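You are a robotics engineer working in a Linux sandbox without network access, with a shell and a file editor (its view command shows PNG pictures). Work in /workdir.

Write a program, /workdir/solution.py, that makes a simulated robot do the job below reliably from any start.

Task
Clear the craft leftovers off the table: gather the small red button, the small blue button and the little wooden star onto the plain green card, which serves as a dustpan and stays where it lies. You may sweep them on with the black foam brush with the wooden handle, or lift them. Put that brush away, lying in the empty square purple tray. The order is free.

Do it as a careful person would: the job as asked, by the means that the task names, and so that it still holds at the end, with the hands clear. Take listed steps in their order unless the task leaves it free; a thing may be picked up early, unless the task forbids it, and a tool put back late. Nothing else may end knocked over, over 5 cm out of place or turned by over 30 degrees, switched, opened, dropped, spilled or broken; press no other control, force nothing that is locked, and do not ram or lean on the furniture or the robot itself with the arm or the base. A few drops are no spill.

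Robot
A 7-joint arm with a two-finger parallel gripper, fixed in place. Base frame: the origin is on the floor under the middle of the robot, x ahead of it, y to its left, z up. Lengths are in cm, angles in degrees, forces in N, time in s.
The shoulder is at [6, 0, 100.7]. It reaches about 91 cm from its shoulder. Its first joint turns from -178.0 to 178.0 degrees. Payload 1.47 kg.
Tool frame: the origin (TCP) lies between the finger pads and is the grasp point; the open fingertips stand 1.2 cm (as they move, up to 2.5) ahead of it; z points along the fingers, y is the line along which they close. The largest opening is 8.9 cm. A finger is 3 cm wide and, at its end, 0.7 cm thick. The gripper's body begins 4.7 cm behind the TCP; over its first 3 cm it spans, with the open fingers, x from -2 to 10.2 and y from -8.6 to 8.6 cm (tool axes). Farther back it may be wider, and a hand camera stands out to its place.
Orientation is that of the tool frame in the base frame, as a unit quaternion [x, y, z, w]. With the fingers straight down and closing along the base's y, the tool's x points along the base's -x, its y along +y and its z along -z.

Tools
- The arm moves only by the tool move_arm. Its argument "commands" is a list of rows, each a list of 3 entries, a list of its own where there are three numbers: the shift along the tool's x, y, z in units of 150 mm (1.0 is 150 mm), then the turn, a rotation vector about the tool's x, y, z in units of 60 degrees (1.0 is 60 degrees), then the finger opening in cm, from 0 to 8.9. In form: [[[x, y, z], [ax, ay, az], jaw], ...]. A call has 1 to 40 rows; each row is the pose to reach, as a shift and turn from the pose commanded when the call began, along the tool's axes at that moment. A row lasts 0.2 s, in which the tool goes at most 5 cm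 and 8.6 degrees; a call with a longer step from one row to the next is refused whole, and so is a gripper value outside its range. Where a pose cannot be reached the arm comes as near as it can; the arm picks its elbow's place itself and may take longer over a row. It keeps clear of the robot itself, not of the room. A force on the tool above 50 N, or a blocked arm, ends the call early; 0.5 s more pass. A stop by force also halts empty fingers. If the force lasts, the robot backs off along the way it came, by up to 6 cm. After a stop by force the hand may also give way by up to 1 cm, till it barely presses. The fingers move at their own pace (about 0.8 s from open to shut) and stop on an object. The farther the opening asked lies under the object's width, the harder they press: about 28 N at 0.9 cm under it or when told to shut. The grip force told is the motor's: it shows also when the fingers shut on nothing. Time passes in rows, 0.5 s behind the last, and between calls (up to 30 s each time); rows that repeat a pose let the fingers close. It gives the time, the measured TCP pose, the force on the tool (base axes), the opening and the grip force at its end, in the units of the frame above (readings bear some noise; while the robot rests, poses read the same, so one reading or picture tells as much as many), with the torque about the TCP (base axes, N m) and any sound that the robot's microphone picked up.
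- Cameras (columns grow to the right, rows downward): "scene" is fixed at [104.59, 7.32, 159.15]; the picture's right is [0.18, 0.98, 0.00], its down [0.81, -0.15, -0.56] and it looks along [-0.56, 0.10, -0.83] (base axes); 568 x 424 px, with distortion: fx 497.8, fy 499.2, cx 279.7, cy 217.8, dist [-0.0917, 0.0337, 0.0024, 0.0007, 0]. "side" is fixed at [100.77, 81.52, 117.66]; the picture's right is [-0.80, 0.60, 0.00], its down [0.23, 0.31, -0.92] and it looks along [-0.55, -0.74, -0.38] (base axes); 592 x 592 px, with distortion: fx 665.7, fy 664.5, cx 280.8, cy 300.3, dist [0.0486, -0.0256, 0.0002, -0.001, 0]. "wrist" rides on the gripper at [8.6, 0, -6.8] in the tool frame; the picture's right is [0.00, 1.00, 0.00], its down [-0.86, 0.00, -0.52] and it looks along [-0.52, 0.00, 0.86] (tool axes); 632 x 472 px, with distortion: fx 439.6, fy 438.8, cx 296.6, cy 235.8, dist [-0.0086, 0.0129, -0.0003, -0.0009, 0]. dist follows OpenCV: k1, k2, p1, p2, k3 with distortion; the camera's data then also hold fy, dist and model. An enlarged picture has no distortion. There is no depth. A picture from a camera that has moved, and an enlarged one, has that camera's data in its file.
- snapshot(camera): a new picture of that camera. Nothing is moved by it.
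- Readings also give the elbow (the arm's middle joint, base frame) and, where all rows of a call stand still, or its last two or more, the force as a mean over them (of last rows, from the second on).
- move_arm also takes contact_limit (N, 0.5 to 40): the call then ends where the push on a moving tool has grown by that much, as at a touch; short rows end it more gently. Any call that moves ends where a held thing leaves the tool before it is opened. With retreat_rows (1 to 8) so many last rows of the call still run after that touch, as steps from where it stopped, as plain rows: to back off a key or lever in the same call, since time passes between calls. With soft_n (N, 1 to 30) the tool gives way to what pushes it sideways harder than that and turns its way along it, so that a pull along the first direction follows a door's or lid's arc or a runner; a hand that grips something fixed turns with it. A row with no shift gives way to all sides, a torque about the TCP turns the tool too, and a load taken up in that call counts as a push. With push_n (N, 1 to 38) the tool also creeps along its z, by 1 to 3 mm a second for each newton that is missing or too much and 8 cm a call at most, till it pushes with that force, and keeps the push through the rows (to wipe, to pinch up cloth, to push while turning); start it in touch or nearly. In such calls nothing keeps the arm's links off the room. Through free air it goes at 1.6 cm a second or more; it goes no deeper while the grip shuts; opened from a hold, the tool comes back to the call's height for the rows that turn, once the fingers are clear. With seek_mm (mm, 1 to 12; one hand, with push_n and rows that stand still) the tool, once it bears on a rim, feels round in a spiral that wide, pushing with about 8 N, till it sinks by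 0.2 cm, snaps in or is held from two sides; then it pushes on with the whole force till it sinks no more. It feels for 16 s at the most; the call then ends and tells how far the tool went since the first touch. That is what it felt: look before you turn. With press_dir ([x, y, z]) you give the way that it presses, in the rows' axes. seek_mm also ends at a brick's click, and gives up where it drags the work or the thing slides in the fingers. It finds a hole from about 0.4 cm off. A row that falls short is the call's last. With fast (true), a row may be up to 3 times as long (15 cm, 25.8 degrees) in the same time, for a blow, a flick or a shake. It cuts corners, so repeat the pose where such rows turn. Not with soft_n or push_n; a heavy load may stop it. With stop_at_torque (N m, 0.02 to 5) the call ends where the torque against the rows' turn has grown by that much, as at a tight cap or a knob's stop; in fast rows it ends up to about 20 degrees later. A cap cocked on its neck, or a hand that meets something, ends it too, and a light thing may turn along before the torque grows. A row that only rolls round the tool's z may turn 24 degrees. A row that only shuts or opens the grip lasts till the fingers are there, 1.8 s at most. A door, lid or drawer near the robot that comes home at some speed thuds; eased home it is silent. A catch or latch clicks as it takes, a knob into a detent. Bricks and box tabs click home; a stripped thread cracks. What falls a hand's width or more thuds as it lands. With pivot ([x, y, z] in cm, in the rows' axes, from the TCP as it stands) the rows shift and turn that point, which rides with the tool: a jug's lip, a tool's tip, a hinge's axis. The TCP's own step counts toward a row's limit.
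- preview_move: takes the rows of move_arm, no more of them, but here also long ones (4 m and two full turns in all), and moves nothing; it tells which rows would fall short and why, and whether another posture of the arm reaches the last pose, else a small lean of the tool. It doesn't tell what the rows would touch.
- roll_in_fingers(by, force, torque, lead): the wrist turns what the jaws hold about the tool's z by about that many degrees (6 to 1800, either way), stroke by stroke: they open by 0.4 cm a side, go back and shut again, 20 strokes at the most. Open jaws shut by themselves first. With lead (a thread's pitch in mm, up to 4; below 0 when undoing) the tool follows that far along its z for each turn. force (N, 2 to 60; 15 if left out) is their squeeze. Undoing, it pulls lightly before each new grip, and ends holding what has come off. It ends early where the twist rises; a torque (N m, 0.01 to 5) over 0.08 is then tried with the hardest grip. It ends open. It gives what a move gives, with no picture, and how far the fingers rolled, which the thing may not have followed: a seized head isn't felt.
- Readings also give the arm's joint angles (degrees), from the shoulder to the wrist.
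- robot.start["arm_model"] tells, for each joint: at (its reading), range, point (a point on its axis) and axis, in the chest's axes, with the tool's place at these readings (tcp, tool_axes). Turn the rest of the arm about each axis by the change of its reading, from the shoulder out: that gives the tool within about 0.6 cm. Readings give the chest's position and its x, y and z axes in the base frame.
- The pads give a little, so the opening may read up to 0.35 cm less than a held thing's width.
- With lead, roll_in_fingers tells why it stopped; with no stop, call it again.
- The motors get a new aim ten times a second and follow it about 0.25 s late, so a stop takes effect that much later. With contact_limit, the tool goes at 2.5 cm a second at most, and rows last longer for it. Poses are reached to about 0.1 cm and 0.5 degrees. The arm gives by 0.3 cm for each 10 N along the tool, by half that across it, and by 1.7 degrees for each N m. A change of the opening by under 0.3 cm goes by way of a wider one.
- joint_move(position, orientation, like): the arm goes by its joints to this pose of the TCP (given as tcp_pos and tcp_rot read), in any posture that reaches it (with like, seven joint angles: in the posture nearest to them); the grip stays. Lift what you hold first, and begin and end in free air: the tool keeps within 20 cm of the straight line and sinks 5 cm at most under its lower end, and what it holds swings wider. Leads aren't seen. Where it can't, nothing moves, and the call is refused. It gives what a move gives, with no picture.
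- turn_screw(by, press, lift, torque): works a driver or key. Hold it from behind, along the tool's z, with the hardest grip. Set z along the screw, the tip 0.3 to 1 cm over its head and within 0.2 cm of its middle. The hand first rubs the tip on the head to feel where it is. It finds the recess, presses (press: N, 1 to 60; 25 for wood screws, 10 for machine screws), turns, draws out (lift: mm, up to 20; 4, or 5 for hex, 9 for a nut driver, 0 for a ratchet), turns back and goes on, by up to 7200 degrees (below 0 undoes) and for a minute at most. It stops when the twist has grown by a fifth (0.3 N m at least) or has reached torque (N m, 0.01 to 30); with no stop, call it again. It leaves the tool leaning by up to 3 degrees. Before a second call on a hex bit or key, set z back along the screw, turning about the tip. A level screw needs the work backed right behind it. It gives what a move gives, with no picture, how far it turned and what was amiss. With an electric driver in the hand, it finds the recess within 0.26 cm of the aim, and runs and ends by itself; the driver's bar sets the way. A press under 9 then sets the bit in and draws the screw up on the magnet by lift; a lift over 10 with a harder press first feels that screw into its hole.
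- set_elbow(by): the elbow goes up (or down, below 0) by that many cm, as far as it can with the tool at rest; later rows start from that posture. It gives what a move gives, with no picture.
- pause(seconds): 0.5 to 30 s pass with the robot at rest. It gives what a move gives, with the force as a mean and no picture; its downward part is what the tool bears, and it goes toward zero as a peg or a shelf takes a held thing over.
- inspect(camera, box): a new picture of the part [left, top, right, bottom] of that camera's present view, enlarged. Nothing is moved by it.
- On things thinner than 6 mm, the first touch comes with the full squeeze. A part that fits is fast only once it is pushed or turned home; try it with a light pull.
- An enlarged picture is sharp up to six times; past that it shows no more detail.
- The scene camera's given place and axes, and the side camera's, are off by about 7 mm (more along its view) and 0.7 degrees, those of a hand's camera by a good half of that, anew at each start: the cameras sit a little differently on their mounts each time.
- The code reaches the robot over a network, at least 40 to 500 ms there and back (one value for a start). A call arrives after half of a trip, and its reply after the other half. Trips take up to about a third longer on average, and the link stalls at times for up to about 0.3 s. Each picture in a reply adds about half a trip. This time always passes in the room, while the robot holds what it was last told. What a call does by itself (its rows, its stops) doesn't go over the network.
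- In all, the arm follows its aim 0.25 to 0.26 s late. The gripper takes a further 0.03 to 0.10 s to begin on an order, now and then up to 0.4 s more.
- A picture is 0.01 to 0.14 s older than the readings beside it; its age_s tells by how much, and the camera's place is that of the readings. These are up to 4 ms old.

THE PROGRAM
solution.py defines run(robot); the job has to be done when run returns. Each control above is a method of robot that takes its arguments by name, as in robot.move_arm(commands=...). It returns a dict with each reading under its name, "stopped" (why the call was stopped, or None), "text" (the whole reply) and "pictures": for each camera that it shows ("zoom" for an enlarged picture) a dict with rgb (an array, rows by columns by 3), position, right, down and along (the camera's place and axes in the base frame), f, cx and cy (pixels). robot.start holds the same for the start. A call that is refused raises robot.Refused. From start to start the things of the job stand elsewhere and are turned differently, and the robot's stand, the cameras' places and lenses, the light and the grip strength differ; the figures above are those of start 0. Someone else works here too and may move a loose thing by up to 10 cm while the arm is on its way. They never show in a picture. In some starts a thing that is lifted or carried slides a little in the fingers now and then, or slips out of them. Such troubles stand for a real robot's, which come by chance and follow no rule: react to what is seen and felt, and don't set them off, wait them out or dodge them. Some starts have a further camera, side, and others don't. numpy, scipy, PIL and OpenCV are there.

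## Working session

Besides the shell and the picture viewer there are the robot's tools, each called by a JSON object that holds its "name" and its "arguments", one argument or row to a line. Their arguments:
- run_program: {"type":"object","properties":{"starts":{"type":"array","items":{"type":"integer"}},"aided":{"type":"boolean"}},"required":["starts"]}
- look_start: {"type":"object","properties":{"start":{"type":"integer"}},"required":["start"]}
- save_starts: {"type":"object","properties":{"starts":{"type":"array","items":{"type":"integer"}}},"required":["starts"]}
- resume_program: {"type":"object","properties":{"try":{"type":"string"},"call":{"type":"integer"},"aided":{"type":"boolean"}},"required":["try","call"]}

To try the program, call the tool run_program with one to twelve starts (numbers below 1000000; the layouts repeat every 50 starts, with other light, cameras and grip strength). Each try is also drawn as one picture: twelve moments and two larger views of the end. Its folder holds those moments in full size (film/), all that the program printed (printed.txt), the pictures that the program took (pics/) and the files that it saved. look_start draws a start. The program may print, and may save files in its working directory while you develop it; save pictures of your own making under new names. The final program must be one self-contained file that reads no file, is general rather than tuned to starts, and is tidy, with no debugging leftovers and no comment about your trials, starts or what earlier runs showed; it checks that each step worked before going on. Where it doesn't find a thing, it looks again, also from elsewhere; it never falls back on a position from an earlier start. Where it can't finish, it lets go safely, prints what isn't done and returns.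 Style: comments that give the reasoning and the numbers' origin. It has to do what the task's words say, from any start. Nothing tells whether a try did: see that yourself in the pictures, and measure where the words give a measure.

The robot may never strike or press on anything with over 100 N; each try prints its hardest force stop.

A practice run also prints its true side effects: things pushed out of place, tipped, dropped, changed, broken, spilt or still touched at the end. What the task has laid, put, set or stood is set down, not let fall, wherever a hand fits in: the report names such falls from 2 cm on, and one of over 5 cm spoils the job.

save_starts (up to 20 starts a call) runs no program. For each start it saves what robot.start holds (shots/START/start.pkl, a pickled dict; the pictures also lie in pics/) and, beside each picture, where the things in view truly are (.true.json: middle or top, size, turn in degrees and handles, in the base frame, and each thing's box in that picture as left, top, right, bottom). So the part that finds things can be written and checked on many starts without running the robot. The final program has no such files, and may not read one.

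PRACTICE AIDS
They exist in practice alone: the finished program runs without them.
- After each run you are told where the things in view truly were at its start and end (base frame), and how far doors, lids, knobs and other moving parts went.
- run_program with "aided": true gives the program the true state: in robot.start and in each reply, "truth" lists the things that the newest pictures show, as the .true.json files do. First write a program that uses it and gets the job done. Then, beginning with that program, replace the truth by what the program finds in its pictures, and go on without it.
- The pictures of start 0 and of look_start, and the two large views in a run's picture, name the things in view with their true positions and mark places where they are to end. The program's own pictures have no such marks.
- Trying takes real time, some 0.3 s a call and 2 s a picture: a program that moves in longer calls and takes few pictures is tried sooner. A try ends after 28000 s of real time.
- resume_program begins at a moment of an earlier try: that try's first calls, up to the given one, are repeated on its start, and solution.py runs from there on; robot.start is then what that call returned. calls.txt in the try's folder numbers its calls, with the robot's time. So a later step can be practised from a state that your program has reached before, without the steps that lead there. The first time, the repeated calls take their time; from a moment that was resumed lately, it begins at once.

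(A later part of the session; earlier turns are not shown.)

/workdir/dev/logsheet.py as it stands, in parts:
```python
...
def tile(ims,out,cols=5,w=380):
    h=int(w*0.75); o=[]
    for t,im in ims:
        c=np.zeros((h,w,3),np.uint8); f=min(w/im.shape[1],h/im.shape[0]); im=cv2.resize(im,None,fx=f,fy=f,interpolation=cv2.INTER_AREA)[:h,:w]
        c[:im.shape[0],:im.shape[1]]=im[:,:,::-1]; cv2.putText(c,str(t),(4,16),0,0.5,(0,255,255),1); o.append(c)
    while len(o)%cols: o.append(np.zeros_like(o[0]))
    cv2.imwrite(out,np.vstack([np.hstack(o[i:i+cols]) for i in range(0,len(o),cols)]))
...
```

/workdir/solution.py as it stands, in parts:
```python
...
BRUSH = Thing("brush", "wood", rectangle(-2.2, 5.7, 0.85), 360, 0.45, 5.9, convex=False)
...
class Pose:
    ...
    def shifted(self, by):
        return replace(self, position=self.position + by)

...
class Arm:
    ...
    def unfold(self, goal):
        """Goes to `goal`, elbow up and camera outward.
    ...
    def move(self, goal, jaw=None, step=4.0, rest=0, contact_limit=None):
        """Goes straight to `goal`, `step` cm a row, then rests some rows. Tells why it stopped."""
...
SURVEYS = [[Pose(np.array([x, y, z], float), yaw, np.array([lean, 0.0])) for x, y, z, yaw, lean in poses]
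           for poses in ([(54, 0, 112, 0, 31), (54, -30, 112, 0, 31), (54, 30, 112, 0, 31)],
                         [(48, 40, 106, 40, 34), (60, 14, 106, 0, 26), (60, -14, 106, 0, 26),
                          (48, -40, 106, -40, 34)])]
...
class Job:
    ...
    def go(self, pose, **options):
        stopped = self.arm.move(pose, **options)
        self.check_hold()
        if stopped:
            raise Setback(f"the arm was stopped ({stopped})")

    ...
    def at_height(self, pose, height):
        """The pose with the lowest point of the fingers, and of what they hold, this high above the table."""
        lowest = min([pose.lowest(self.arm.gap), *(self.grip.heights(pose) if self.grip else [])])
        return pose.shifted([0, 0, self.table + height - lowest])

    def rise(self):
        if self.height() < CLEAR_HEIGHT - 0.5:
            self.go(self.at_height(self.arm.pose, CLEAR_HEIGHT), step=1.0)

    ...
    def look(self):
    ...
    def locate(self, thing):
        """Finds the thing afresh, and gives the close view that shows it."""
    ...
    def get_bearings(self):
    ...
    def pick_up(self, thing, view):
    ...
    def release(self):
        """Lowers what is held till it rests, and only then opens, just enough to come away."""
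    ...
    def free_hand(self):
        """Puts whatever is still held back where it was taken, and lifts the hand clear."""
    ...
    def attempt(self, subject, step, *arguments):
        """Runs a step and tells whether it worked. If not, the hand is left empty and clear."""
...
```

View /workdir/dev/o.png

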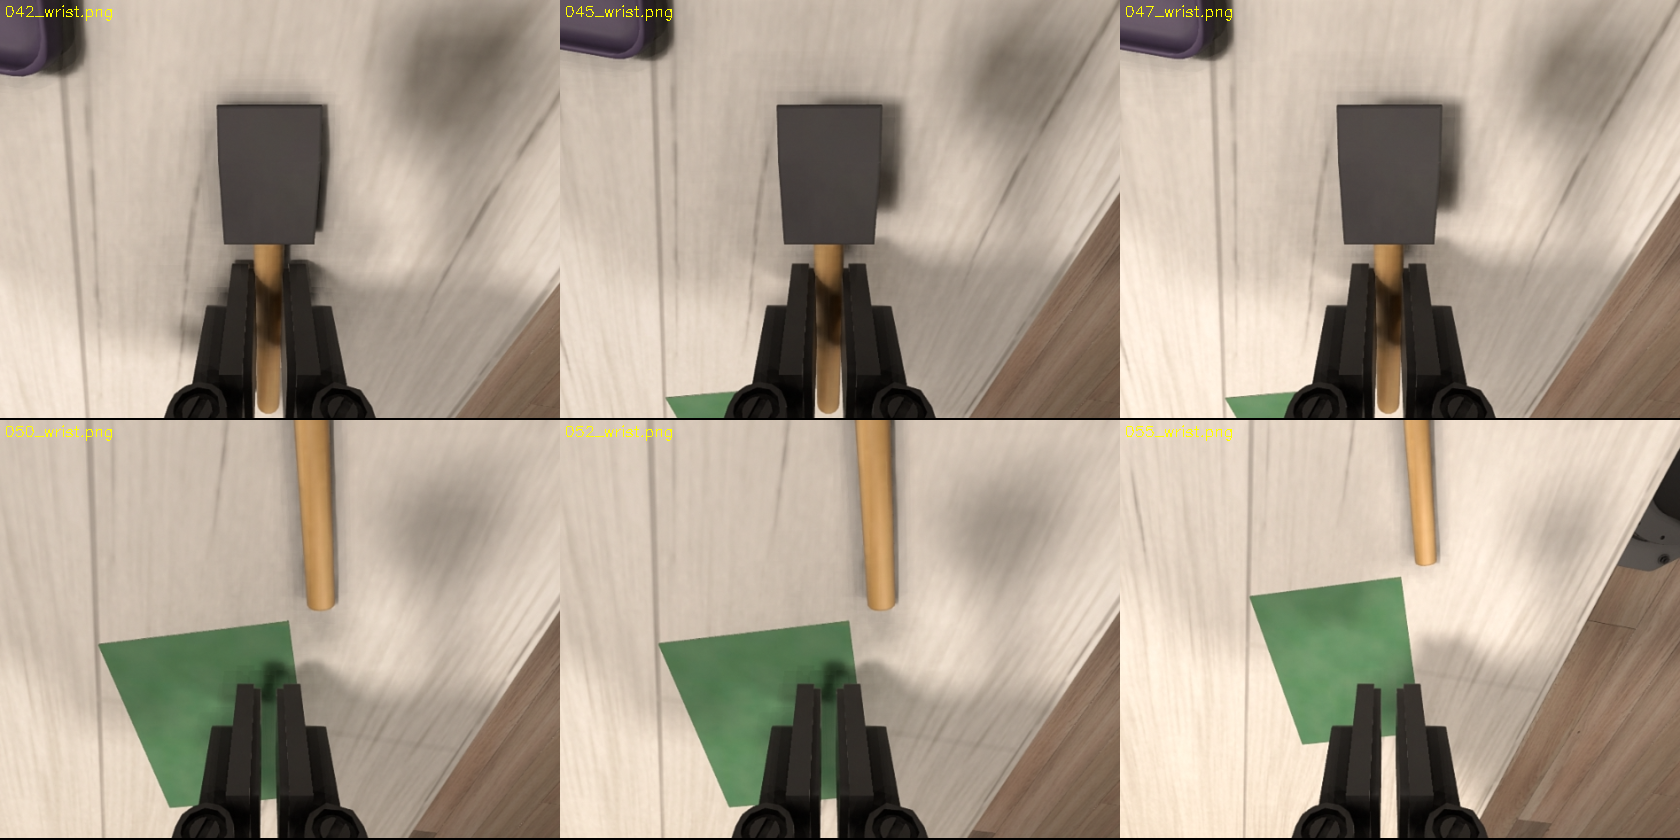

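```bash
cd /workdir && cat > dev/inject_tilt.py <<'EOF'


# ---- development only: carry the brush to and fro and watch how it sits in the fingers
def run(robot):
    global SQUEEZE
    job = Job(robot)
    job.arm.unfold(SURVEYS[0][0])
    job.get_bearings()
    home = job.seen[BRUSH].xy.copy()
    def extent():
        v = job.look()
        strip = v.masks["wood"][:, int(v.camera.centre[0]) - 25:int(v.camera.centre[0]) + 25]
        rows = np.nonzero(strip.sum(1) > 6)[0]
        return (int(rows.min()), int(rows.max())) if len(rows) else None
    for k in range(6):
        SQUEEZE = (0.35, 0.85)[k % 2]
        log = []
        try:
            job.pick_up(BRUSH, job.locate(BRUSH))
            log.append(extent())
            job.go(job.at_height(job.arm.pose, 4.0), step=0.5)
            base = job.arm.pose.shifted([*(home - job.arm.pose.position[:2]), 0])
            for leg in range(4):
                job.go(base.shifted([0, 3 * (-1) ** leg, 0]), step=3)
                log.append(extent())
            job.go(base); job.go(job.at_height(job.arm.pose, 1.9))
            job.release()
        except Setback as e:
            log.append(str(e)[:12]); job.free_hand()
        print(SQUEEZE, log)
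EOF
cat dev/solution_v7.py dev/inject_tilt.py > solution.py
```

```text
(no output)
```

{"name": "run_program", "arguments": {
  "starts": [2,7,105,106,211,3]
}}

```text
start 2: the program ran to its end; ended at 261 s after 155 calls; force stops 0; side effects: none; picture: runs/024_start2/film.png
truly, at the start (base frame, cm): button middle [64.1, 24.6, 76.2], turned 168.0 degrees; card blank middle [46.6, 29.4, 76.0], turned -178.0 degrees; button middle [68.3, 14.6, 76.2], turned 15.0 degrees; wooden star middle [46.2, 8.4, 76.2], turned -37.0 degrees; foam paste brush middle [59.8, -6.0, 76.4], turned -13.0 degrees; die tray middle [51.4, -35.5, 76.5], turned 165.0 degrees; frosted plastic shim middle [81.5, -18.5, 76.0], turned -97.0 degrees
truly, at the end (base frame, cm): button middle [64.1, 24.6, 76.2], turned 168.0 degrees; card blank middle [46.6, 29.4, 76.0], turned -177.0 degrees; button middle [68.3, 14.6, 76.2], turned 15.0 degrees; wooden star middle [46.2, 8.4, 76.2], turned -37.0 degrees; foam paste brush middle [59.6, -6.2, 76.4], turned 147.0 degrees; die tray middle [51.4, -35.5, 76.5], turned 165.0 degrees; cutting plate middle [79.5, 3.1, 76.1], turned -85.0 degrees; frosted plastic shim middle [81.5, -18.5, 76.0], turned -97.0 degrees; magnetic sheet middle [86.7, 12.0, 76.3], turned -93.0 degrees; cutting plate middle [86.7, 12.0, 76.1], turned -93.0 degrees; card blank middle [77.5, -44.5, 76.0], turned -86.0 degrees
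0.35 [(191, 454), (180, 453), (181, 453), (180, 453), (181, 453)]
0.85 [(193, 455), (183, 455), 'it slipped o']
0.35 [(300, 471), (300, 471), (300, 471), (300, 471), (300, 471)]
0.85 [(302, 471), (302, 471), (302, 471), (302, 471), (302, 471)]
0.35 [(300, 471), (300, 471), (300, 471), (300, 471), (300, 471)]
0.85 [(304, 471), (304, 471), (304, 471), (304, 471), (304, 471)]

start 7: the program ran to its end; ended at 275 s after 166 calls; force stops 0; side effects: none; picture: runs/024_start7/film.png
truly, at the start (base frame, cm): button middle [67.5, 16.2, 76.2], turned -53.0 degrees; card blank middle [54.0, 8.2, 76.0], turned 89.0 degrees; button middle [58.5, -0.1, 76.2], turned -163.0 degrees; wooden star middle [68.1, 21.6, 76.2], turned 105.0 degrees; foam paste brush middle [58.7, -9.5, 76.4], turned -58.0 degrees; die tray middle [56.9, -25.2, 76.5], turned 140.0 degrees
truly, at the end (base frame, cm): button middle [67.5, 16.2, 76.2], turned -53.0 degrees; card blank middle [54.0, 8.2, 76.0], turned 89.0 degrees; button middle [58.5, -0.1, 76.2], turned -163.0 degrees; wooden star middle [68.1, 21.6, 76.2], turned 105.0 degrees; foam paste brush middle [57.9, -9.2, 76.4], turned -54.0 degrees; die tray middle [56.9, -25.2, 76.5], turned 140.0 degrees; cutting plate middle [79.5, 3.1, 76.1], turned -85.0 degrees; frosted plastic shim middle [81.5, -18.5, 76.0], turned -97.0 degrees; magnetic sheet middle [86.7, 12.0, 76.3], turned -93.0 degrees; cutting plate middle [86.7, 12.0, 76.1], turned -93.0 degrees; piece of tape middle [91.2, 8.7, 76.5], turned -93.0 degrees; card strip middle [91.2, 11.6, 76.5], turned -93.0 degrees; card blank middle [77.5, -44.5, 76.0], turned -86.0 degrees; bare clear stamp middle [89.6, 18.1, 76.1], turned -104.0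 degrees; calendar door middle [98.5, 6.5, 77.7], turned to -0.0 degrees (shut 0.0, open 115.0)
truly, parts that move: torn end flap turns from 75 (shut) to 0 (open) degrees: -0 at the start, -0 to -0 on the way, -0 at the end; calendar door turns from 0 (shut) to 115 (open) degrees: -0 at the start, -0 to -0 on the way, -0 at the end
0.35 [(174, 421), (173, 420), (173, 420), (173, 420), (173, 420)]
0.85 [(174, 420), (173, 420), (173, 420), (173, 420), (173, 420)]
0.35 [(170, 418), (169, 418), (169, 418), (169, 418), (169, 418)]
0.85 [(172, 420), (171, 419), (171, 419), (171, 419), (171, 419)]
0.35 [(168, 417), (167, 416), (167, 416), (167, 416), (167, 416)]
0.85 [(169, 418), (168, 417), (168, 417), (168, 417), (168, 417)]

start 105: the program ran to its end; ended at 290 s after 159 calls; force stops 0; side effects: none; picture: runs/024_start105/film.png
truly, at the start (base frame, cm): button middle [68.8, -2.5, 76.2], turned 169.0 degrees; card blank middle [59.2, 10.7, 76.0], turned -161.0 degrees; button middle [75.3, 5.0, 76.2], turned 9.0 degrees; wooden star middle [71.6, 7.0, 76.2], turned 35.0 degrees; foam paste brush middle [57.9, -2.9, 76.4], turned 101.0 degrees; die tray middle [70.1, -14.3, 76.5], turned -179.0 degrees
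truly, at the end (base frame, cm): button middle [68.8, -2.5, 76.2], turned 169.0 degrees; card blank middle [59.3, 10.7, 76.0], turned -161.0 degrees; button middle [75.3, 5.0, 76.2], turned 9.0 degrees; wooden star middle [71.6, 7.0, 76.2], turned 35.0 degrees; foam paste brush middle [57.9, -4.2, 76.4], turned 119.0 degrees; die tray middle [70.1, -14.3, 76.5], turned -179.0 degrees; cutting plate middle [84.5, -1.9, 76.1], turned -85.0 degrees; frosted plastic shim middle [86.5, -23.5, 76.0], turned -97.0 degrees; magnetic sheet middle [91.7, 7.0, 76.3], turned -93.0 degrees; cutting plate middle [91.7, 7.0, 76.1], turned -93.0 degrees; piece of tape middle [96.2, 3.7, 76.5], turned -93.0 degrees; card strip middle [96.2, 6.6, 76.5], turned -93.0 degrees; bare clear stamp middle [94.6, 13.1, 76.1], turned -104.0 degrees
truly, parts that move: torn end flap turns from 75 (shut) to 0 (open) degrees: -0 at the start, -0 to -0 on the way, -0 at the end; calendar door turns from 0 (shut) to 115 (open) degrees: 7 at the start, 7 to 7 on the way, 7 at the end
0.35 [(273, 465), (273, 465), (273, 465), (273, 464), (273, 471)]
0.85 [(275, 464), 'the arm was ']
0.35 [(271, 464), (272, 464), (272, 464), (272, 464), (272, 464)]
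0.85 [(273, 462), (273, 462), (273, 462), (273, 462), (273, 462)]
0.35 [(273, 464), (273, 464), (273, 464), (273, 464), (273, 464)]
0.85 [(274, 464), (274, 464), (274, 464), (274, 464), (274, 464)]

start 106: the program ran to its end; ended at 248 s after 166 calls; force stops 0; side effects: none; picture: runs/024_start106/film.png
truly, at the start (base frame, cm): button middle [63.3, 30.3, 76.2], turned 64.0 degrees; card blank middle [63.5, 13.2, 76.0], turned -75.0 degrees; button middle [50.7, 17.2, 76.2], turned -69.0 degrees; wooden star middle [59.0, 7.0, 76.2], turned 73.0 degrees; foam paste brush middle [44.8, 5.9, 76.4], turned 26.0 degrees; die tray middle [57.2, -20.4, 76.5], turned -102.0 degrees; card front middle [71.0, 51.5, 76.0], turned -87.0 degrees; ink pad lid middle [80.0, 39.5, 76.6], turned -81.0 degrees; ink pad middle [82.0, 29.7, 76.7], turned -96.0 degrees
truly, at the end (base frame, cm): button middle [63.3, 30.3, 76.2], turned 64.0 degrees; card blank middle [63.6, 13.2, 76.0], turned -75.0 degrees; button middle [50.7, 17.2, 76.2], turned -69.0 degrees; wooden star middle [59.0, 7.0, 76.2], turned 73.0 degrees; foam paste brush middle [43.8, 5.8, 76.4], turned 23.0 degrees; die tray middle [57.2, -20.4, 76.5], turned -102.0 degrees; cutting plate middle [74.5, -1.9, 76.1], turned -85.0 degrees; magnetic sheet middle [81.7, 7.0, 76.3], turned -93.0 degrees; cutting plate middle [81.7, 7.0, 76.1], turned -93.0 degrees; bare clear stamp middle [84.6, 13.1, 76.1], turned -104.0 degrees; card strip middle [86.2, 6.6, 76.5], turned -93.0 degrees; piece of tape middle [86.2, 3.7, 76.5], turned -93.0 degrees; frosted plastic shim middle [76.5, -23.5, 76.0], turned -97.0 degrees; ink pad middle [82.0, 29.7, 76.7], turned -96.0 degrees
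truly, parts that move: torn end flap turns from 75 (shut) to 0 (open) degrees: -0 at the start, -0 to -0 on the way, -0 at the end; calendar door turns from 0 (shut) to 115 (open) degrees: 7 at the start, 7 to 7 on the way, 7 at the end; calendar door turns from 0 (shut) to 115 (open) degrees: 7 at the start, 7 to 7 on the way, 7 at the end; calendar door turns from 0 (shut) to 115 (open) degrees: -0 at the start, -0 to -0 on the way, -0 at the end; calendar door turns from 0 (shut) to 115 (open) degrees: -0 at the start, -0 to -0 on the way, -0 at the end
0.35 [(185, 447), (184, 447), (184, 447), (184, 447), (184, 447)]
0.85 [(188, 448), (187, 448), (187, 448), (187, 448), (187, 448)]
0.35 [(187, 447), (186, 447), (186, 447), (186, 447), (186, 447)]
0.85 [(184, 446), (183, 446), (183, 446), (183, 446), (183, 446)]
0.35 [(183, 446), (182, 446), (182, 446), (182, 446), (182, 446)]
0.85 [(182, 445), (181, 445), (181, 444), (181, 445), (181, 445)]

start 211: the program ran to its end; ended at 219 s after 123 calls; force stops 0; side effects: none; picture: runs/024_start211/film.png
truly, at the start (base frame, cm): button middle [64.9, 11.3, 76.2], turned 62.0 degrees; card blank middle [57.4, 17.7, 76.0], turned -52.0 degrees; button middle [65.3, 8.0, 76.2], turned -103.0 degrees; wooden star middle [70.5, 43.8, 76.2], turned 95.0 degrees; foam paste brush middle [74.1, -14.2, 76.4], turned 80.0 degrees; die tray middle [61.9, -30.5, 76.5], turned 63.0 degrees
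truly, at the end (base frame, cm): button middle [64.9, 11.3, 76.2], turned 62.0 degrees; card blank middle [57.4, 17.7, 76.0], turned -52.0 degrees; button middle [65.3, 8.0, 76.2], turned -103.0 degrees; wooden star middle [70.5, 43.8, 76.2], turned 95.0 degrees; foam paste brush middle [71.8, -26.6, 76.4], turned -101.0 degrees; die tray middle [62.3, -30.5, 76.5], turned 63.0 degrees; frosted plastic shim middle [86.5, -18.5, 76.0], turned -97.0 degrees; cutting plate middle [84.5, 3.1, 76.1], turned -85.0 degrees; card blank middle [82.5, -44.5, 76.0], turned -86.0 degrees; magnetic sheet middle [91.7, 12.0, 76.3], turned -93.0 degrees; cutting plate middle [91.7, 12.0, 76.1], turned -93.0 degrees; folder flap middle [100.0, -35.5, 76.2], turned to -0.2 degrees (shut 0.0, open 165.0); embossing folder middle [100.0, -35.5, 76.1], turned -85.0 degrees; card strip middle [96.2, 11.6, 76.5], turned -93.0 degrees; calendar door middle [103.5, 6.5, 77.7], turned to -0.0 degrees (shut 0.0, open 115.0); bare clear stamp middle [94.6, 18.1, 76.1], turned -104.0 degrees
truly, parts that move: torn end flap turns from 75 (shut) to 0 (open) degrees: -0 at the start, -0 to -0 on the way, -0 at the end; calendar door turns from 0 (shut) to 115 (open) degrees: 7 at the start, -0 to 7 on the way, -0 at the end; folder flap turns from 0 (shut) to 165 (open) degrees: -0.2 at the start, -0.2 to -0.2 on the way, -0.2 at the end; reverse button slides from 0 (shut) to 2 (open) mm: -0 at the start, -0 to -0 on the way, -0 at the end; punch lever turns from 0 (shut) to 14 (open) degrees: -0 at the start, -0 to -0 on the way, -0 at the end
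0.35 [(263, 460), (263, 460), (264, 460), (263, 460), (264, 460)]
0.85 [(262, 460), (261, 460), (262, 460), (261, 460), (262, 460)]
0.35 [(261, 460), 'it slipped o']
0.85 ['a finger sto']
0.35 ['a finger sto']
0.85 [(144, 271), None, (0, 22), None, (0, 21)]

start 3: the program ran to its end; ended at 253 s after 166 calls; force stops 0; side effects: none; picture: runs/024_start3/film.png
truly, at the start (base frame, cm): button middle [61.5, 44.4, 76.2], turned -115.0 degrees; card blank middle [44.9, 17.6, 76.0], turned -38.0 degrees; button middle [42.6, 7.2, 76.2], turned 3.0 degrees; wooden star middle [61.1, 22.5, 76.2], turned -67.0 degrees; foam paste brush middle [49.4, -13.3, 76.4], turned -57.0 degrees; die tray middle [58.1, -32.8, 76.5], turned -56.0 degrees; frosted plastic shim middle [76.5, -23.5, 76.0], turned -97.0 degrees; cutting plate middle [74.5, -1.9, 76.1], turned -85.0 degrees
truly, at the end (base frame, cm): button middle [61.5, 44.4, 76.2], turned -115.0 degrees; card blank middle [44.9, 17.6, 76.0], turned -38.0 degrees; button middle [42.6, 7.2, 76.2], turned 3.0 degrees; wooden star middle [61.1, 22.5, 76.2], turned -67.0 degrees; foam paste brush middle [49.3, -12.7, 76.4], turned -58.0 degrees; die tray middle [58.1, -32.8, 76.5], turned -56.0 degrees; cutting plate middle [74.5, -1.9, 76.1], turned -85.0 degrees; frosted plastic shim middle [76.5, -23.5, 76.0], turned -97.0 degrees; magnetic sheet middle [81.7, 7.0, 76.3], turned -93.0 degrees; cutting plate middle [81.7, 7.0, 76.1], turned -93.0 degrees; piece of tape middle [86.2, 3.7, 76.5], turned -93.0 degrees; card strip middle [86.2, 6.6, 76.5], turned -93.0 degrees; card blank middle [72.5, -49.5, 76.0], turned -86.0 degrees; bare clear stamp middle [84.6, 13.1, 76.1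], turned -104.0 degrees
0.35 [(158, 404), (157, 404), (157, 404), (157, 404), (157, 404)]
0.85 [(152, 400), (150, 400), (150, 400), (150, 400), (150, 400)]
0.35 [(156, 403), (155, 402), (155, 402), (155, 402), (155, 402)]
0.85 [(155, 403), (154, 402), (154, 402), (154, 402), (154, 402)]
0.35 [(154, 401), (153, 401), (153, 401), (153, 401), (153, 401)]
0.85 [(157, 403), (155, 403), (155, 403), (155, 403), (155, 403)]
```

```bash
cd /workdir && grep -n -v '^look' runs/024_start105/dbg.txt | cut -c1-250 | sed -n 5,22p; echo; grep -n -v '^look' runs/024_start211/dbg.txt | cut -c1-250 | sed -n 14,40p; grep -n 'slip' runs/024_start2/dbg.txt | cut -c1-250;  grep -A4 'slip' runs/024_start2/dbg.txt | cut -c1-200; ls runs/024_start105/pics | grep png | tr '\n' ' '; sed -n 48,70p runs/024_start105/calls.txt
```

```text
15:hover brush (xy=([57.85, -2.74]), yaw=100.0, fit=0.84, shown=1.0) [-0.02  0.07] (([57.79, -2.32, 78.55]), yaw=(-79.5), lean=([0., 0.]))
16:touch -0.01 [ 0.1   0.03 -0.01]
18:not recognised brush []
19:shut 0.85 8.2 0.01
25:release -0.02 0.85 8.0
28:hover brush (xy=([57.67, -4.06]), yaw=99.0, fit=0.83, shown=1.0) [-0.02  0.09] (([57.6 , -3.65, 78.55]), yaw=(-79.5), lean=([0., 0.]))
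29:touch -0.01 [-0.02  0.02 -0.01]
31:not recognised brush []
32:shut 0.86 27.9 0.01
34:release -0.03 0.0 22.8
37:hover brush (xy=([56.78, -9.62]), yaw=120.5, fit=0.84, shown=1.0) [-0.06  0.04] (([56.58, -9.23, 78.55]), yaw=(-59.00), lean=([0., 0.]))
38:touch -0.03 [ 0.12  0.12 -0.03]
40:shut 0.86 8.5 0.01
46:release -0.00 0.86 7.9
49:hover brush (xy=([57.87, -4.09]), yaw=120.0, fit=0.85, shown=1.0) [-0.01  0.05] (([57.63, -3.71, 78.55]), yaw=(-59.5), lean=([0., 0.]))
50:touch -0.02 [ 0.    0.06 -0.02]
52:shut 0.86 27.7 -0.00
58:release 0.00 0.86 28.0

38:release -0.02 0.85 27.6
41:hover brush (xy=([ 73.56, -14.79]), yaw=81.5, fit=0.85, shown=1.0) [0.02 0.11] (([ 73.61, -14.41,  78.56]), yaw=(-98.0), lean=([0., 0.]))
42:touch -0.05 [ 0.04 -0.05 -0.05]
44:not recognised brush []
45:shut 0.85 20.7 -0.03
47:slip clock: 145.1; tcp_pos: [73.68, -14.32, 82.52]; tcp_rot: [-0.65, 0.75, 0.00, -0.00]; contact_force: [-0.5, 1.0, -0.9]; torque: [0.02, -0.01, -0.02]; finger_gap: 0.52; gripper_force: 1.3; joint angles: [-5.3, 55.6, -12.5, 57.5, 11.1, 68.0, 81.4
50:hover brush (xy=([ 71.66, -26.73]), yaw=259.5, fit=0.80, shown=0.93) [-0.23 -0.07] (([ 71.  , -30.64,  78.69]), yaw=(-100.49), lean=([0.8 , 3.92]))
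51:touch 0.90 [0.01 0.01 0.9 ]
53:not recognised brush []
56:hover brush (xy=([ 71.76, -26.7 ]), yaw=259.5, fit=0.82, shown=0.95) [-0.  0.] (([ 71.6 , -27.16,  78.62]), yaw=(-100.49), lean=([0.4 , 1.96]))
57:touch 0.92 [ 0.06 -0.02  0.92]
59:not recognised brush []
62:hover brush (xy=([ 71.74, -26.69]), yaw=259.5, fit=0.83, shown=0.93) [-0.05  0.01] (([ 71.63, -27.16,  78.62]), yaw=(-100.50), lean=([0.4 , 1.96]))
63:touch 0.90 [ 0.03 -0.03  0.92]
65:not recognised brush []
66:shut 0.0 21.6 1.02
72:release -0.04 0.0 22.3
35:slip clock: 116.0; tcp_pos: [59.05, -8.9, 82.53]; tcp_rot: [0.99, -0.11, -0.00, 0.00]; contact_force: [0.0, 0.4, 0.4]; torque: [-0.03, 0.01, -0.02]; finger_gap: 0.45; gripper_force: 1.9; joint angles: [-13.3, 23.1, 4.2, 111.2, -2.4, 45.8, 4.7]; el
slip clock: 116.0; tcp_pos: [59.05, -8.9, 82.53]; tcp_rot: [0.99, -0.11, -0.00, 0.00]; contact_force: [0.0, 0.4, 0.4]; torque: [-0.03, 0.01, -0.02]; finger_gap: 0.45; gripper_force: 1.9; joint angles:
look 118.0 [58.31, -8.77, 89.14] [0.99, -0.08, 0.00, -0.00] 8.88 None [-14.1, 15.7, 4.8, 110.0, -1.3, 54.0, 0.5]
look 121.1 [47.57, -4.15, 83.02] [0.95, -0.28, 0.00, 0.00] 1.91 None [-9.9, 2.9, 4.3, 138.7, -0.5, 38.1, 28.2]
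hover brush (xy=([48.09, -4.34]), yaw=146.5, fit=0.87, shown=1.0) [0.05 0.05] (([47.62, -4.11, 78.55]), yaw=(-33.50), lean=([0., 0.]))
touch -0.01 [ 0.01 -0.01 -0.01]
000_scene.png 000_side.png 000_wrist.png 003_wrist.png 006_wrist.png 009_wrist.png 012_wrist.png 021_wrist.png 024_wrist.png 026_wrist.png 029_wrist.png 032_wrist.png 035_wrist.png 039_wrist.png 041_wrist.png 045_wrist.png 048_wrist.png 050_wrist.png 052_wrist.png 063_wrist.png 065_wrist.png 069_wrist.png 072_wrist.png 084_wrist.png 087_wrist.png 090_wrist.png 093_wrist.png 096_wrist.png 098_wrist.png 101_wrist.png 103_wrist.png 112_wrist.png 115_wrist.png 118_wrist.png 121_wrist.png 124_wrist.png 126_wrist.png 128_wrist.png 130_wrist.png 140_wrist.png 142_wrist.png 145_wrist.png 148_wrist.png 151_wrist.png 153_wrist.png 155_wrist.png 157_wrist.png 166_wrist.png 169_wrist.png 172_wrist.png 174_wrist.png 178_wrist.png 180_wrist.png 182_wrist.png 184_wrist.png 48 103.2 s snapshot
49 107.8 s move_arm
50 108.1 s snapshot
51 110.6 s move_arm
52 113.9 s move_arm
53 114.3 s snapshot
54 118.8 s move_arm
55 119.2 s snapshot
56 122.0 s move_arm
57 123.0 s move_arm
58 124.8 s move_arm
59 125.8 s move_arm
60 130.6 s move_arm
61 131.7 s move_arm
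62 133.2 s move_arm
63 134.9 s move_arm
64 137.7 s move_arm
65 137.9 s snapshot
66 141.9 s move_arm
67 142.2 s snapshot
68 145.1 s move_arm
69 148.4 s move_arm
70 148.7 s snapshot
```

```bash
cd /workdir && cat > dev/inject_force.py <<'EOF'


# ---- development only: grip force against the opening asked, on the brush and on nothing
def run(robot):
    job = Job(robot)
    job.arm.unfold(SURVEYS[0][0])
    job.get_bearings()
    for _ in range(3):
        if job.attempt("pick", lambda: job.pick_up(BRUSH, job.locate(BRUSH))): break
    job.grip = None
    for where in ("brush", "air"):
        for ask in (0.5, 0.55, 0.6, 0.65):
            out = []
            for _ in range(7 if where == "brush" else 4):
                job.arm.move(job.arm.pose, jaw=1.95, rest=1)
                job.arm.move(job.arm.pose, jaw=ask, rest=3)
                out.append((job.arm.gap, job.arm.reading["gripper_force"]))
            print(where, ask, " ".join(f"{g:.2f}/{f:.1f}" for g, f in out))
        job.arm.move(job.arm.pose, jaw=1.95, rest=1); job.rise()
EOF
cat dev/solution_v7.py dev/inject_force.py > solution.py
```

```text
(no output)
```

{"name": "run_program", "arguments": {
  "starts": [7,105,211]
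}}

```text
start 7: the program ran to its end; ended at 215 s after 121 calls; force stops 0; side effects: none; picture: runs/025_start7/film.png
truly, at the start (base frame, cm): button middle [67.5, 16.2, 76.2], turned -53.0 degrees; card blank middle [54.0, 8.2, 76.0], turned 89.0 degrees; button middle [58.5, -0.1, 76.2], turned -163.0 degrees; wooden star middle [68.1, 21.6, 76.2], turned 105.0 degrees; foam paste brush middle [58.7, -9.5, 76.4], turned -58.0 degrees; die tray middle [56.9, -25.2, 76.5], turned 140.0 degrees
truly, at the end (base frame, cm): button middle [67.5, 16.2, 76.2], turned -53.0 degrees; card blank middle [54.0, 8.2, 76.0], turned 89.0 degrees; button middle [58.5, -0.1, 76.2], turned -163.0 degrees; wooden star middle [68.1, 21.6, 76.2], turned 105.0 degrees; foam paste brush middle [58.6, -9.6, 76.4], turned -59.0 degrees; die tray middle [56.9, -25.2, 76.5], turned 140.0 degrees; frosted plastic shim middle [81.5, -18.5, 76.0], turned -97.0 degrees; cutting plate middle [79.5, 3.1, 76.1], turned -85.0 degrees; magnetic sheet middle [86.7, 12.0, 76.3], turned -93.0 degrees; cutting plate middle [86.7, 12.0, 76.1], turned -93.0 degrees; piece of tape middle [91.2, 8.7, 76.5], turned -93.0 degrees; card strip middle [91.2, 11.6, 76.5], turned -93.0 degrees; card blank middle [77.5, -44.5, 76.0], turned -86.0 degrees; bare clear stamp middle [89.6, 18.1, 76.1], turned -104.0 degrees; calendar door middle [98.5, 6.5, 77.7], turned to -0.0 degrees (shut 0.0, open 115.0)
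truly, parts that move: torn end flap turns from 75 (shut) to 0 (open) degrees: -0 at the start, -0 to -0 on the way, -0 at the end; calendar door turns from 0 (shut) to 115 (open) degrees: -0 at the start, -0 to -0 on the way, -0 at the end
brush 0.5 0.85/16.0 0.84/16.4 0.83/16.3 0.84/16.5 0.82/16.3 0.85/16.6 0.84/16.9
brush 0.55 0.82/6.4 0.84/16.2 0.83/6.1 0.86/15.9 0.83/6.3 0.84/15.8 0.84/6.2
brush 0.6 0.83/4.1 0.85/4.5 0.83/4.4 0.84/4.3 0.82/4.0 0.84/4.4 0.83/3.7
brush 0.65 0.87/3.6 0.84/4.0 0.84/4.2 0.84/3.8 0.85/3.9 0.84/3.6 0.83/4.0
air 0.5 0.40/0.1 0.45/0.1 0.48/0.0 0.56/0.1
air 0.55 0.45/0.1 0.59/0.0 0.60/0.1 0.59/0.1
air 0.6 0.65/0.1 0.65/0.0 0.50/0.1 0.67/0.0
air 0.65 0.72/0.1 0.71/0.1 0.60/0.1 0.57/0.0

start 105: the program ran to its end; ended at 224 s after 121 calls; force stops 0; side effects: none; picture: runs/025_start105/film.png
truly, at the start (base frame, cm): button middle [68.8, -2.5, 76.2], turned 169.0 degrees; card blank middle [59.2, 10.7, 76.0], turned -161.0 degrees; button middle [75.3, 5.0, 76.2], turned 9.0 degrees; wooden star middle [71.6, 7.0, 76.2], turned 35.0 degrees; foam paste brush middle [57.9, -2.9, 76.4], turned 101.0 degrees; die tray middle [70.1, -14.3, 76.5], turned -179.0 degrees
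truly, at the end (base frame, cm): button middle [68.8, -2.5, 76.2], turned 169.0 degrees; card blank middle [59.2, 10.7, 76.0], turned -161.0 degrees; button middle [75.3, 5.0, 76.2], turned 9.0 degrees; wooden star middle [71.6, 7.0, 76.2], turned 35.0 degrees; foam paste brush middle [57.9, -2.9, 76.4], turned 101.0 degrees; die tray middle [70.1, -14.3, 76.5], turned -179.0 degrees; cutting plate middle [84.5, -1.9, 76.1], turned -85.0 degrees; magnetic sheet middle [91.7, 7.0, 76.3], turned -93.0 degrees; cutting plate middle [91.7, 7.0, 76.1], turned -93.0 degrees; frosted plastic shim middle [86.5, -23.5, 76.0], turned -97.0 degrees; piece of tape middle [96.2, 3.7, 76.5], turned -93.0 degrees; card strip middle [96.2, 6.6, 76.5], turned -93.0 degrees; bare clear stamp middle [94.6, 13.1, 76.1], turned -104.0 degrees
truly, parts that move: torn end flap turns from 75 (shut) to 0 (open) degrees: -0 at the start, -0 to -0 on the way, -0 at the end; calendar door turns from 0 (shut) to 115 (open) degrees: 7 at the start, 7 to 7 on the way, 7 at the end
brush 0.5 0.84/21.5 0.83/8.4 0.84/20.6 0.82/8.4 0.83/21.4 0.82/8.5 0.83/21.0
brush 0.55 0.84/8.9 0.83/6.3 0.85/6.0 0.85/6.1 0.85/5.7 0.84/5.1 0.84/5.7
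brush 0.6 0.83/5.6 0.84/6.1 0.85/5.1 0.83/5.6 0.86/5.6 0.84/5.7 0.87/5.8
brush 0.65 0.81/5.6 0.83/5.9 0.84/5.7 0.83/6.0 0.86/5.5 0.84/5.7 0.83/5.9
air 0.5 0.57/0.1 0.57/0.1 0.57/0.0 0.54/0.1
air 0.55 0.67/0.0 0.48/0.1 0.58/0.0 0.47/0.1
air 0.6 0.59/0.1 0.58/0.1 0.63/0.0 0.50/0.1
air 0.65 0.60/0.0 0.66/0.0 0.73/0.0 0.72/0.1

start 211: the program ran to its end; ended at 202 s after 121 calls; force stops 0; side effects: none; picture: runs/025_start211/film.png
truly, at the start (base frame, cm): button middle [64.9, 11.3, 76.2], turned 62.0 degrees; card blank middle [57.4, 17.7, 76.0], turned -52.0 degrees; button middle [65.3, 8.0, 76.2], turned -103.0 degrees; wooden star middle [70.5, 43.8, 76.2], turned 95.0 degrees; foam paste brush middle [74.1, -14.2, 76.4], turned 80.0 degrees; die tray middle [61.9, -30.5, 76.5], turned 63.0 degrees
truly, at the end (base frame, cm): button middle [64.9, 11.3, 76.2], turned 62.0 degrees; card blank middle [57.4, 17.7, 76.0], turned -52.0 degrees; button middle [65.3, 8.0, 76.2], turned -103.0 degrees; wooden star middle [70.5, 43.8, 76.2], turned 95.0 degrees; foam paste brush middle [74.1, -14.2, 76.4], turned 80.0 degrees; die tray middle [61.9, -30.5, 76.5], turned 63.0 degrees; frosted plastic shim middle [86.5, -18.5, 76.0], turned -97.0 degrees; cutting plate middle [84.5, 3.1, 76.1], turned -85.0 degrees; magnetic sheet middle [91.7, 12.0, 76.3], turned -93.0 degrees; cutting plate middle [91.7, 12.0, 76.1], turned -93.0 degrees; card blank middle [82.5, -44.5, 76.0], turned -86.0 degrees; card strip middle [96.2, 11.6, 76.5], turned -93.0 degrees; folder flap middle [100.0, -35.5, 76.2], turned to -0.2 degrees (shut 0.0, open 165.0); embossing folder middle [100.0, -35.5, 76.1], turned -85.0 degrees; calendar door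 middle [103.5, 6.5, 77.7], turned to -0.0 degrees (shut 0.0, open 115.0); bare clear stamp middle [94.6, 18.1, 76.1], turned -104.0 degrees
truly, parts that move: torn end flap turns from 75 (shut) to 0 (open) degrees: -0 at the start, -0 to -0 on the way, -0 at the end; calendar door turns from 0 (shut) to 115 (open) degrees: 7 at the start, -0 to 7 on the way, -0 at the end; folder flap turns from 0 (shut) to 165 (open) degrees: -0.2 at the start, -0.2 to -0.2 on the way, -0.2 at the end; reverse button slides from 0 (shut) to 2 (open) mm: -0 at the start, -0 to -0 on the way, -0 at the end
brush 0.5 0.84/20.7 0.85/21.9 0.84/21.9 0.82/21.5 0.83/21.8 0.83/21.4 0.81/21.9
brush 0.55 0.85/8.6 0.86/21.2 0.84/8.2 0.83/21.0 0.83/8.8 0.82/21.0 0.85/8.3
brush 0.6 0.84/6.3 0.85/20.4 0.84/19.2 0.84/19.5 0.86/19.5 0.83/19.4 0.83/19.8
brush 0.65 0.82/19.3 0.87/19.9 0.84/18.7 0.85/18.9 0.83/19.6 0.85/19.4 0.82/19.5
air 0.5 0.50/0.1 0.54/0.0 0.52/0.1 0.45/0.1
air 0.55 0.48/0.1 0.57/0.1 0.53/0.1 0.65/0.0
air 0.6 0.63/0.0 0.53/0.1 0.59/0.0 0.66/0.1
air 0.65 0.67/0.1 0.63/0.1 0.62/0.0 0.63/0.0
```

```bash
cd /workdir && ls runs/024_start2/pics | grep png | head -24 | tr '\n' ' '; python3 - <<'EOF'
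import sys,cv2,glob
sys.path.insert(0,'.')
from dev.logsheet import tile
fs=sorted(glob.glob('runs/024_start2/pics/*wrist.png'))
gs=sorted(glob.glob('runs/024_start105/pics/*wrist.png'))
fs=[fs[i] for i in (12,13)]+[fs[i] for i in (28,29)]+[gs[i] for i in (15,16)]
tile([(f.split('/')[-1],cv2.imread(f)[:,:,::-1]) for f in fs],'dev/o.png',3,560)
EOF
```

```text
000_scene.png 000_side.png 000_wrist.png 004_wrist.png 006_wrist.png 009_wrist.png 012_wrist.png 021_wrist.png 023_wrist.png 026_wrist.png 028_wrist.png 031_wrist.png 033_wrist.png 037_wrist.png 040_wrist.png 043_wrist.png 046_wrist.png 048_wrist.png 050_wrist.png 061_wrist.png 063_wrist.png 067_wrist.png 070_wrist.png 073_wrist.png 
```

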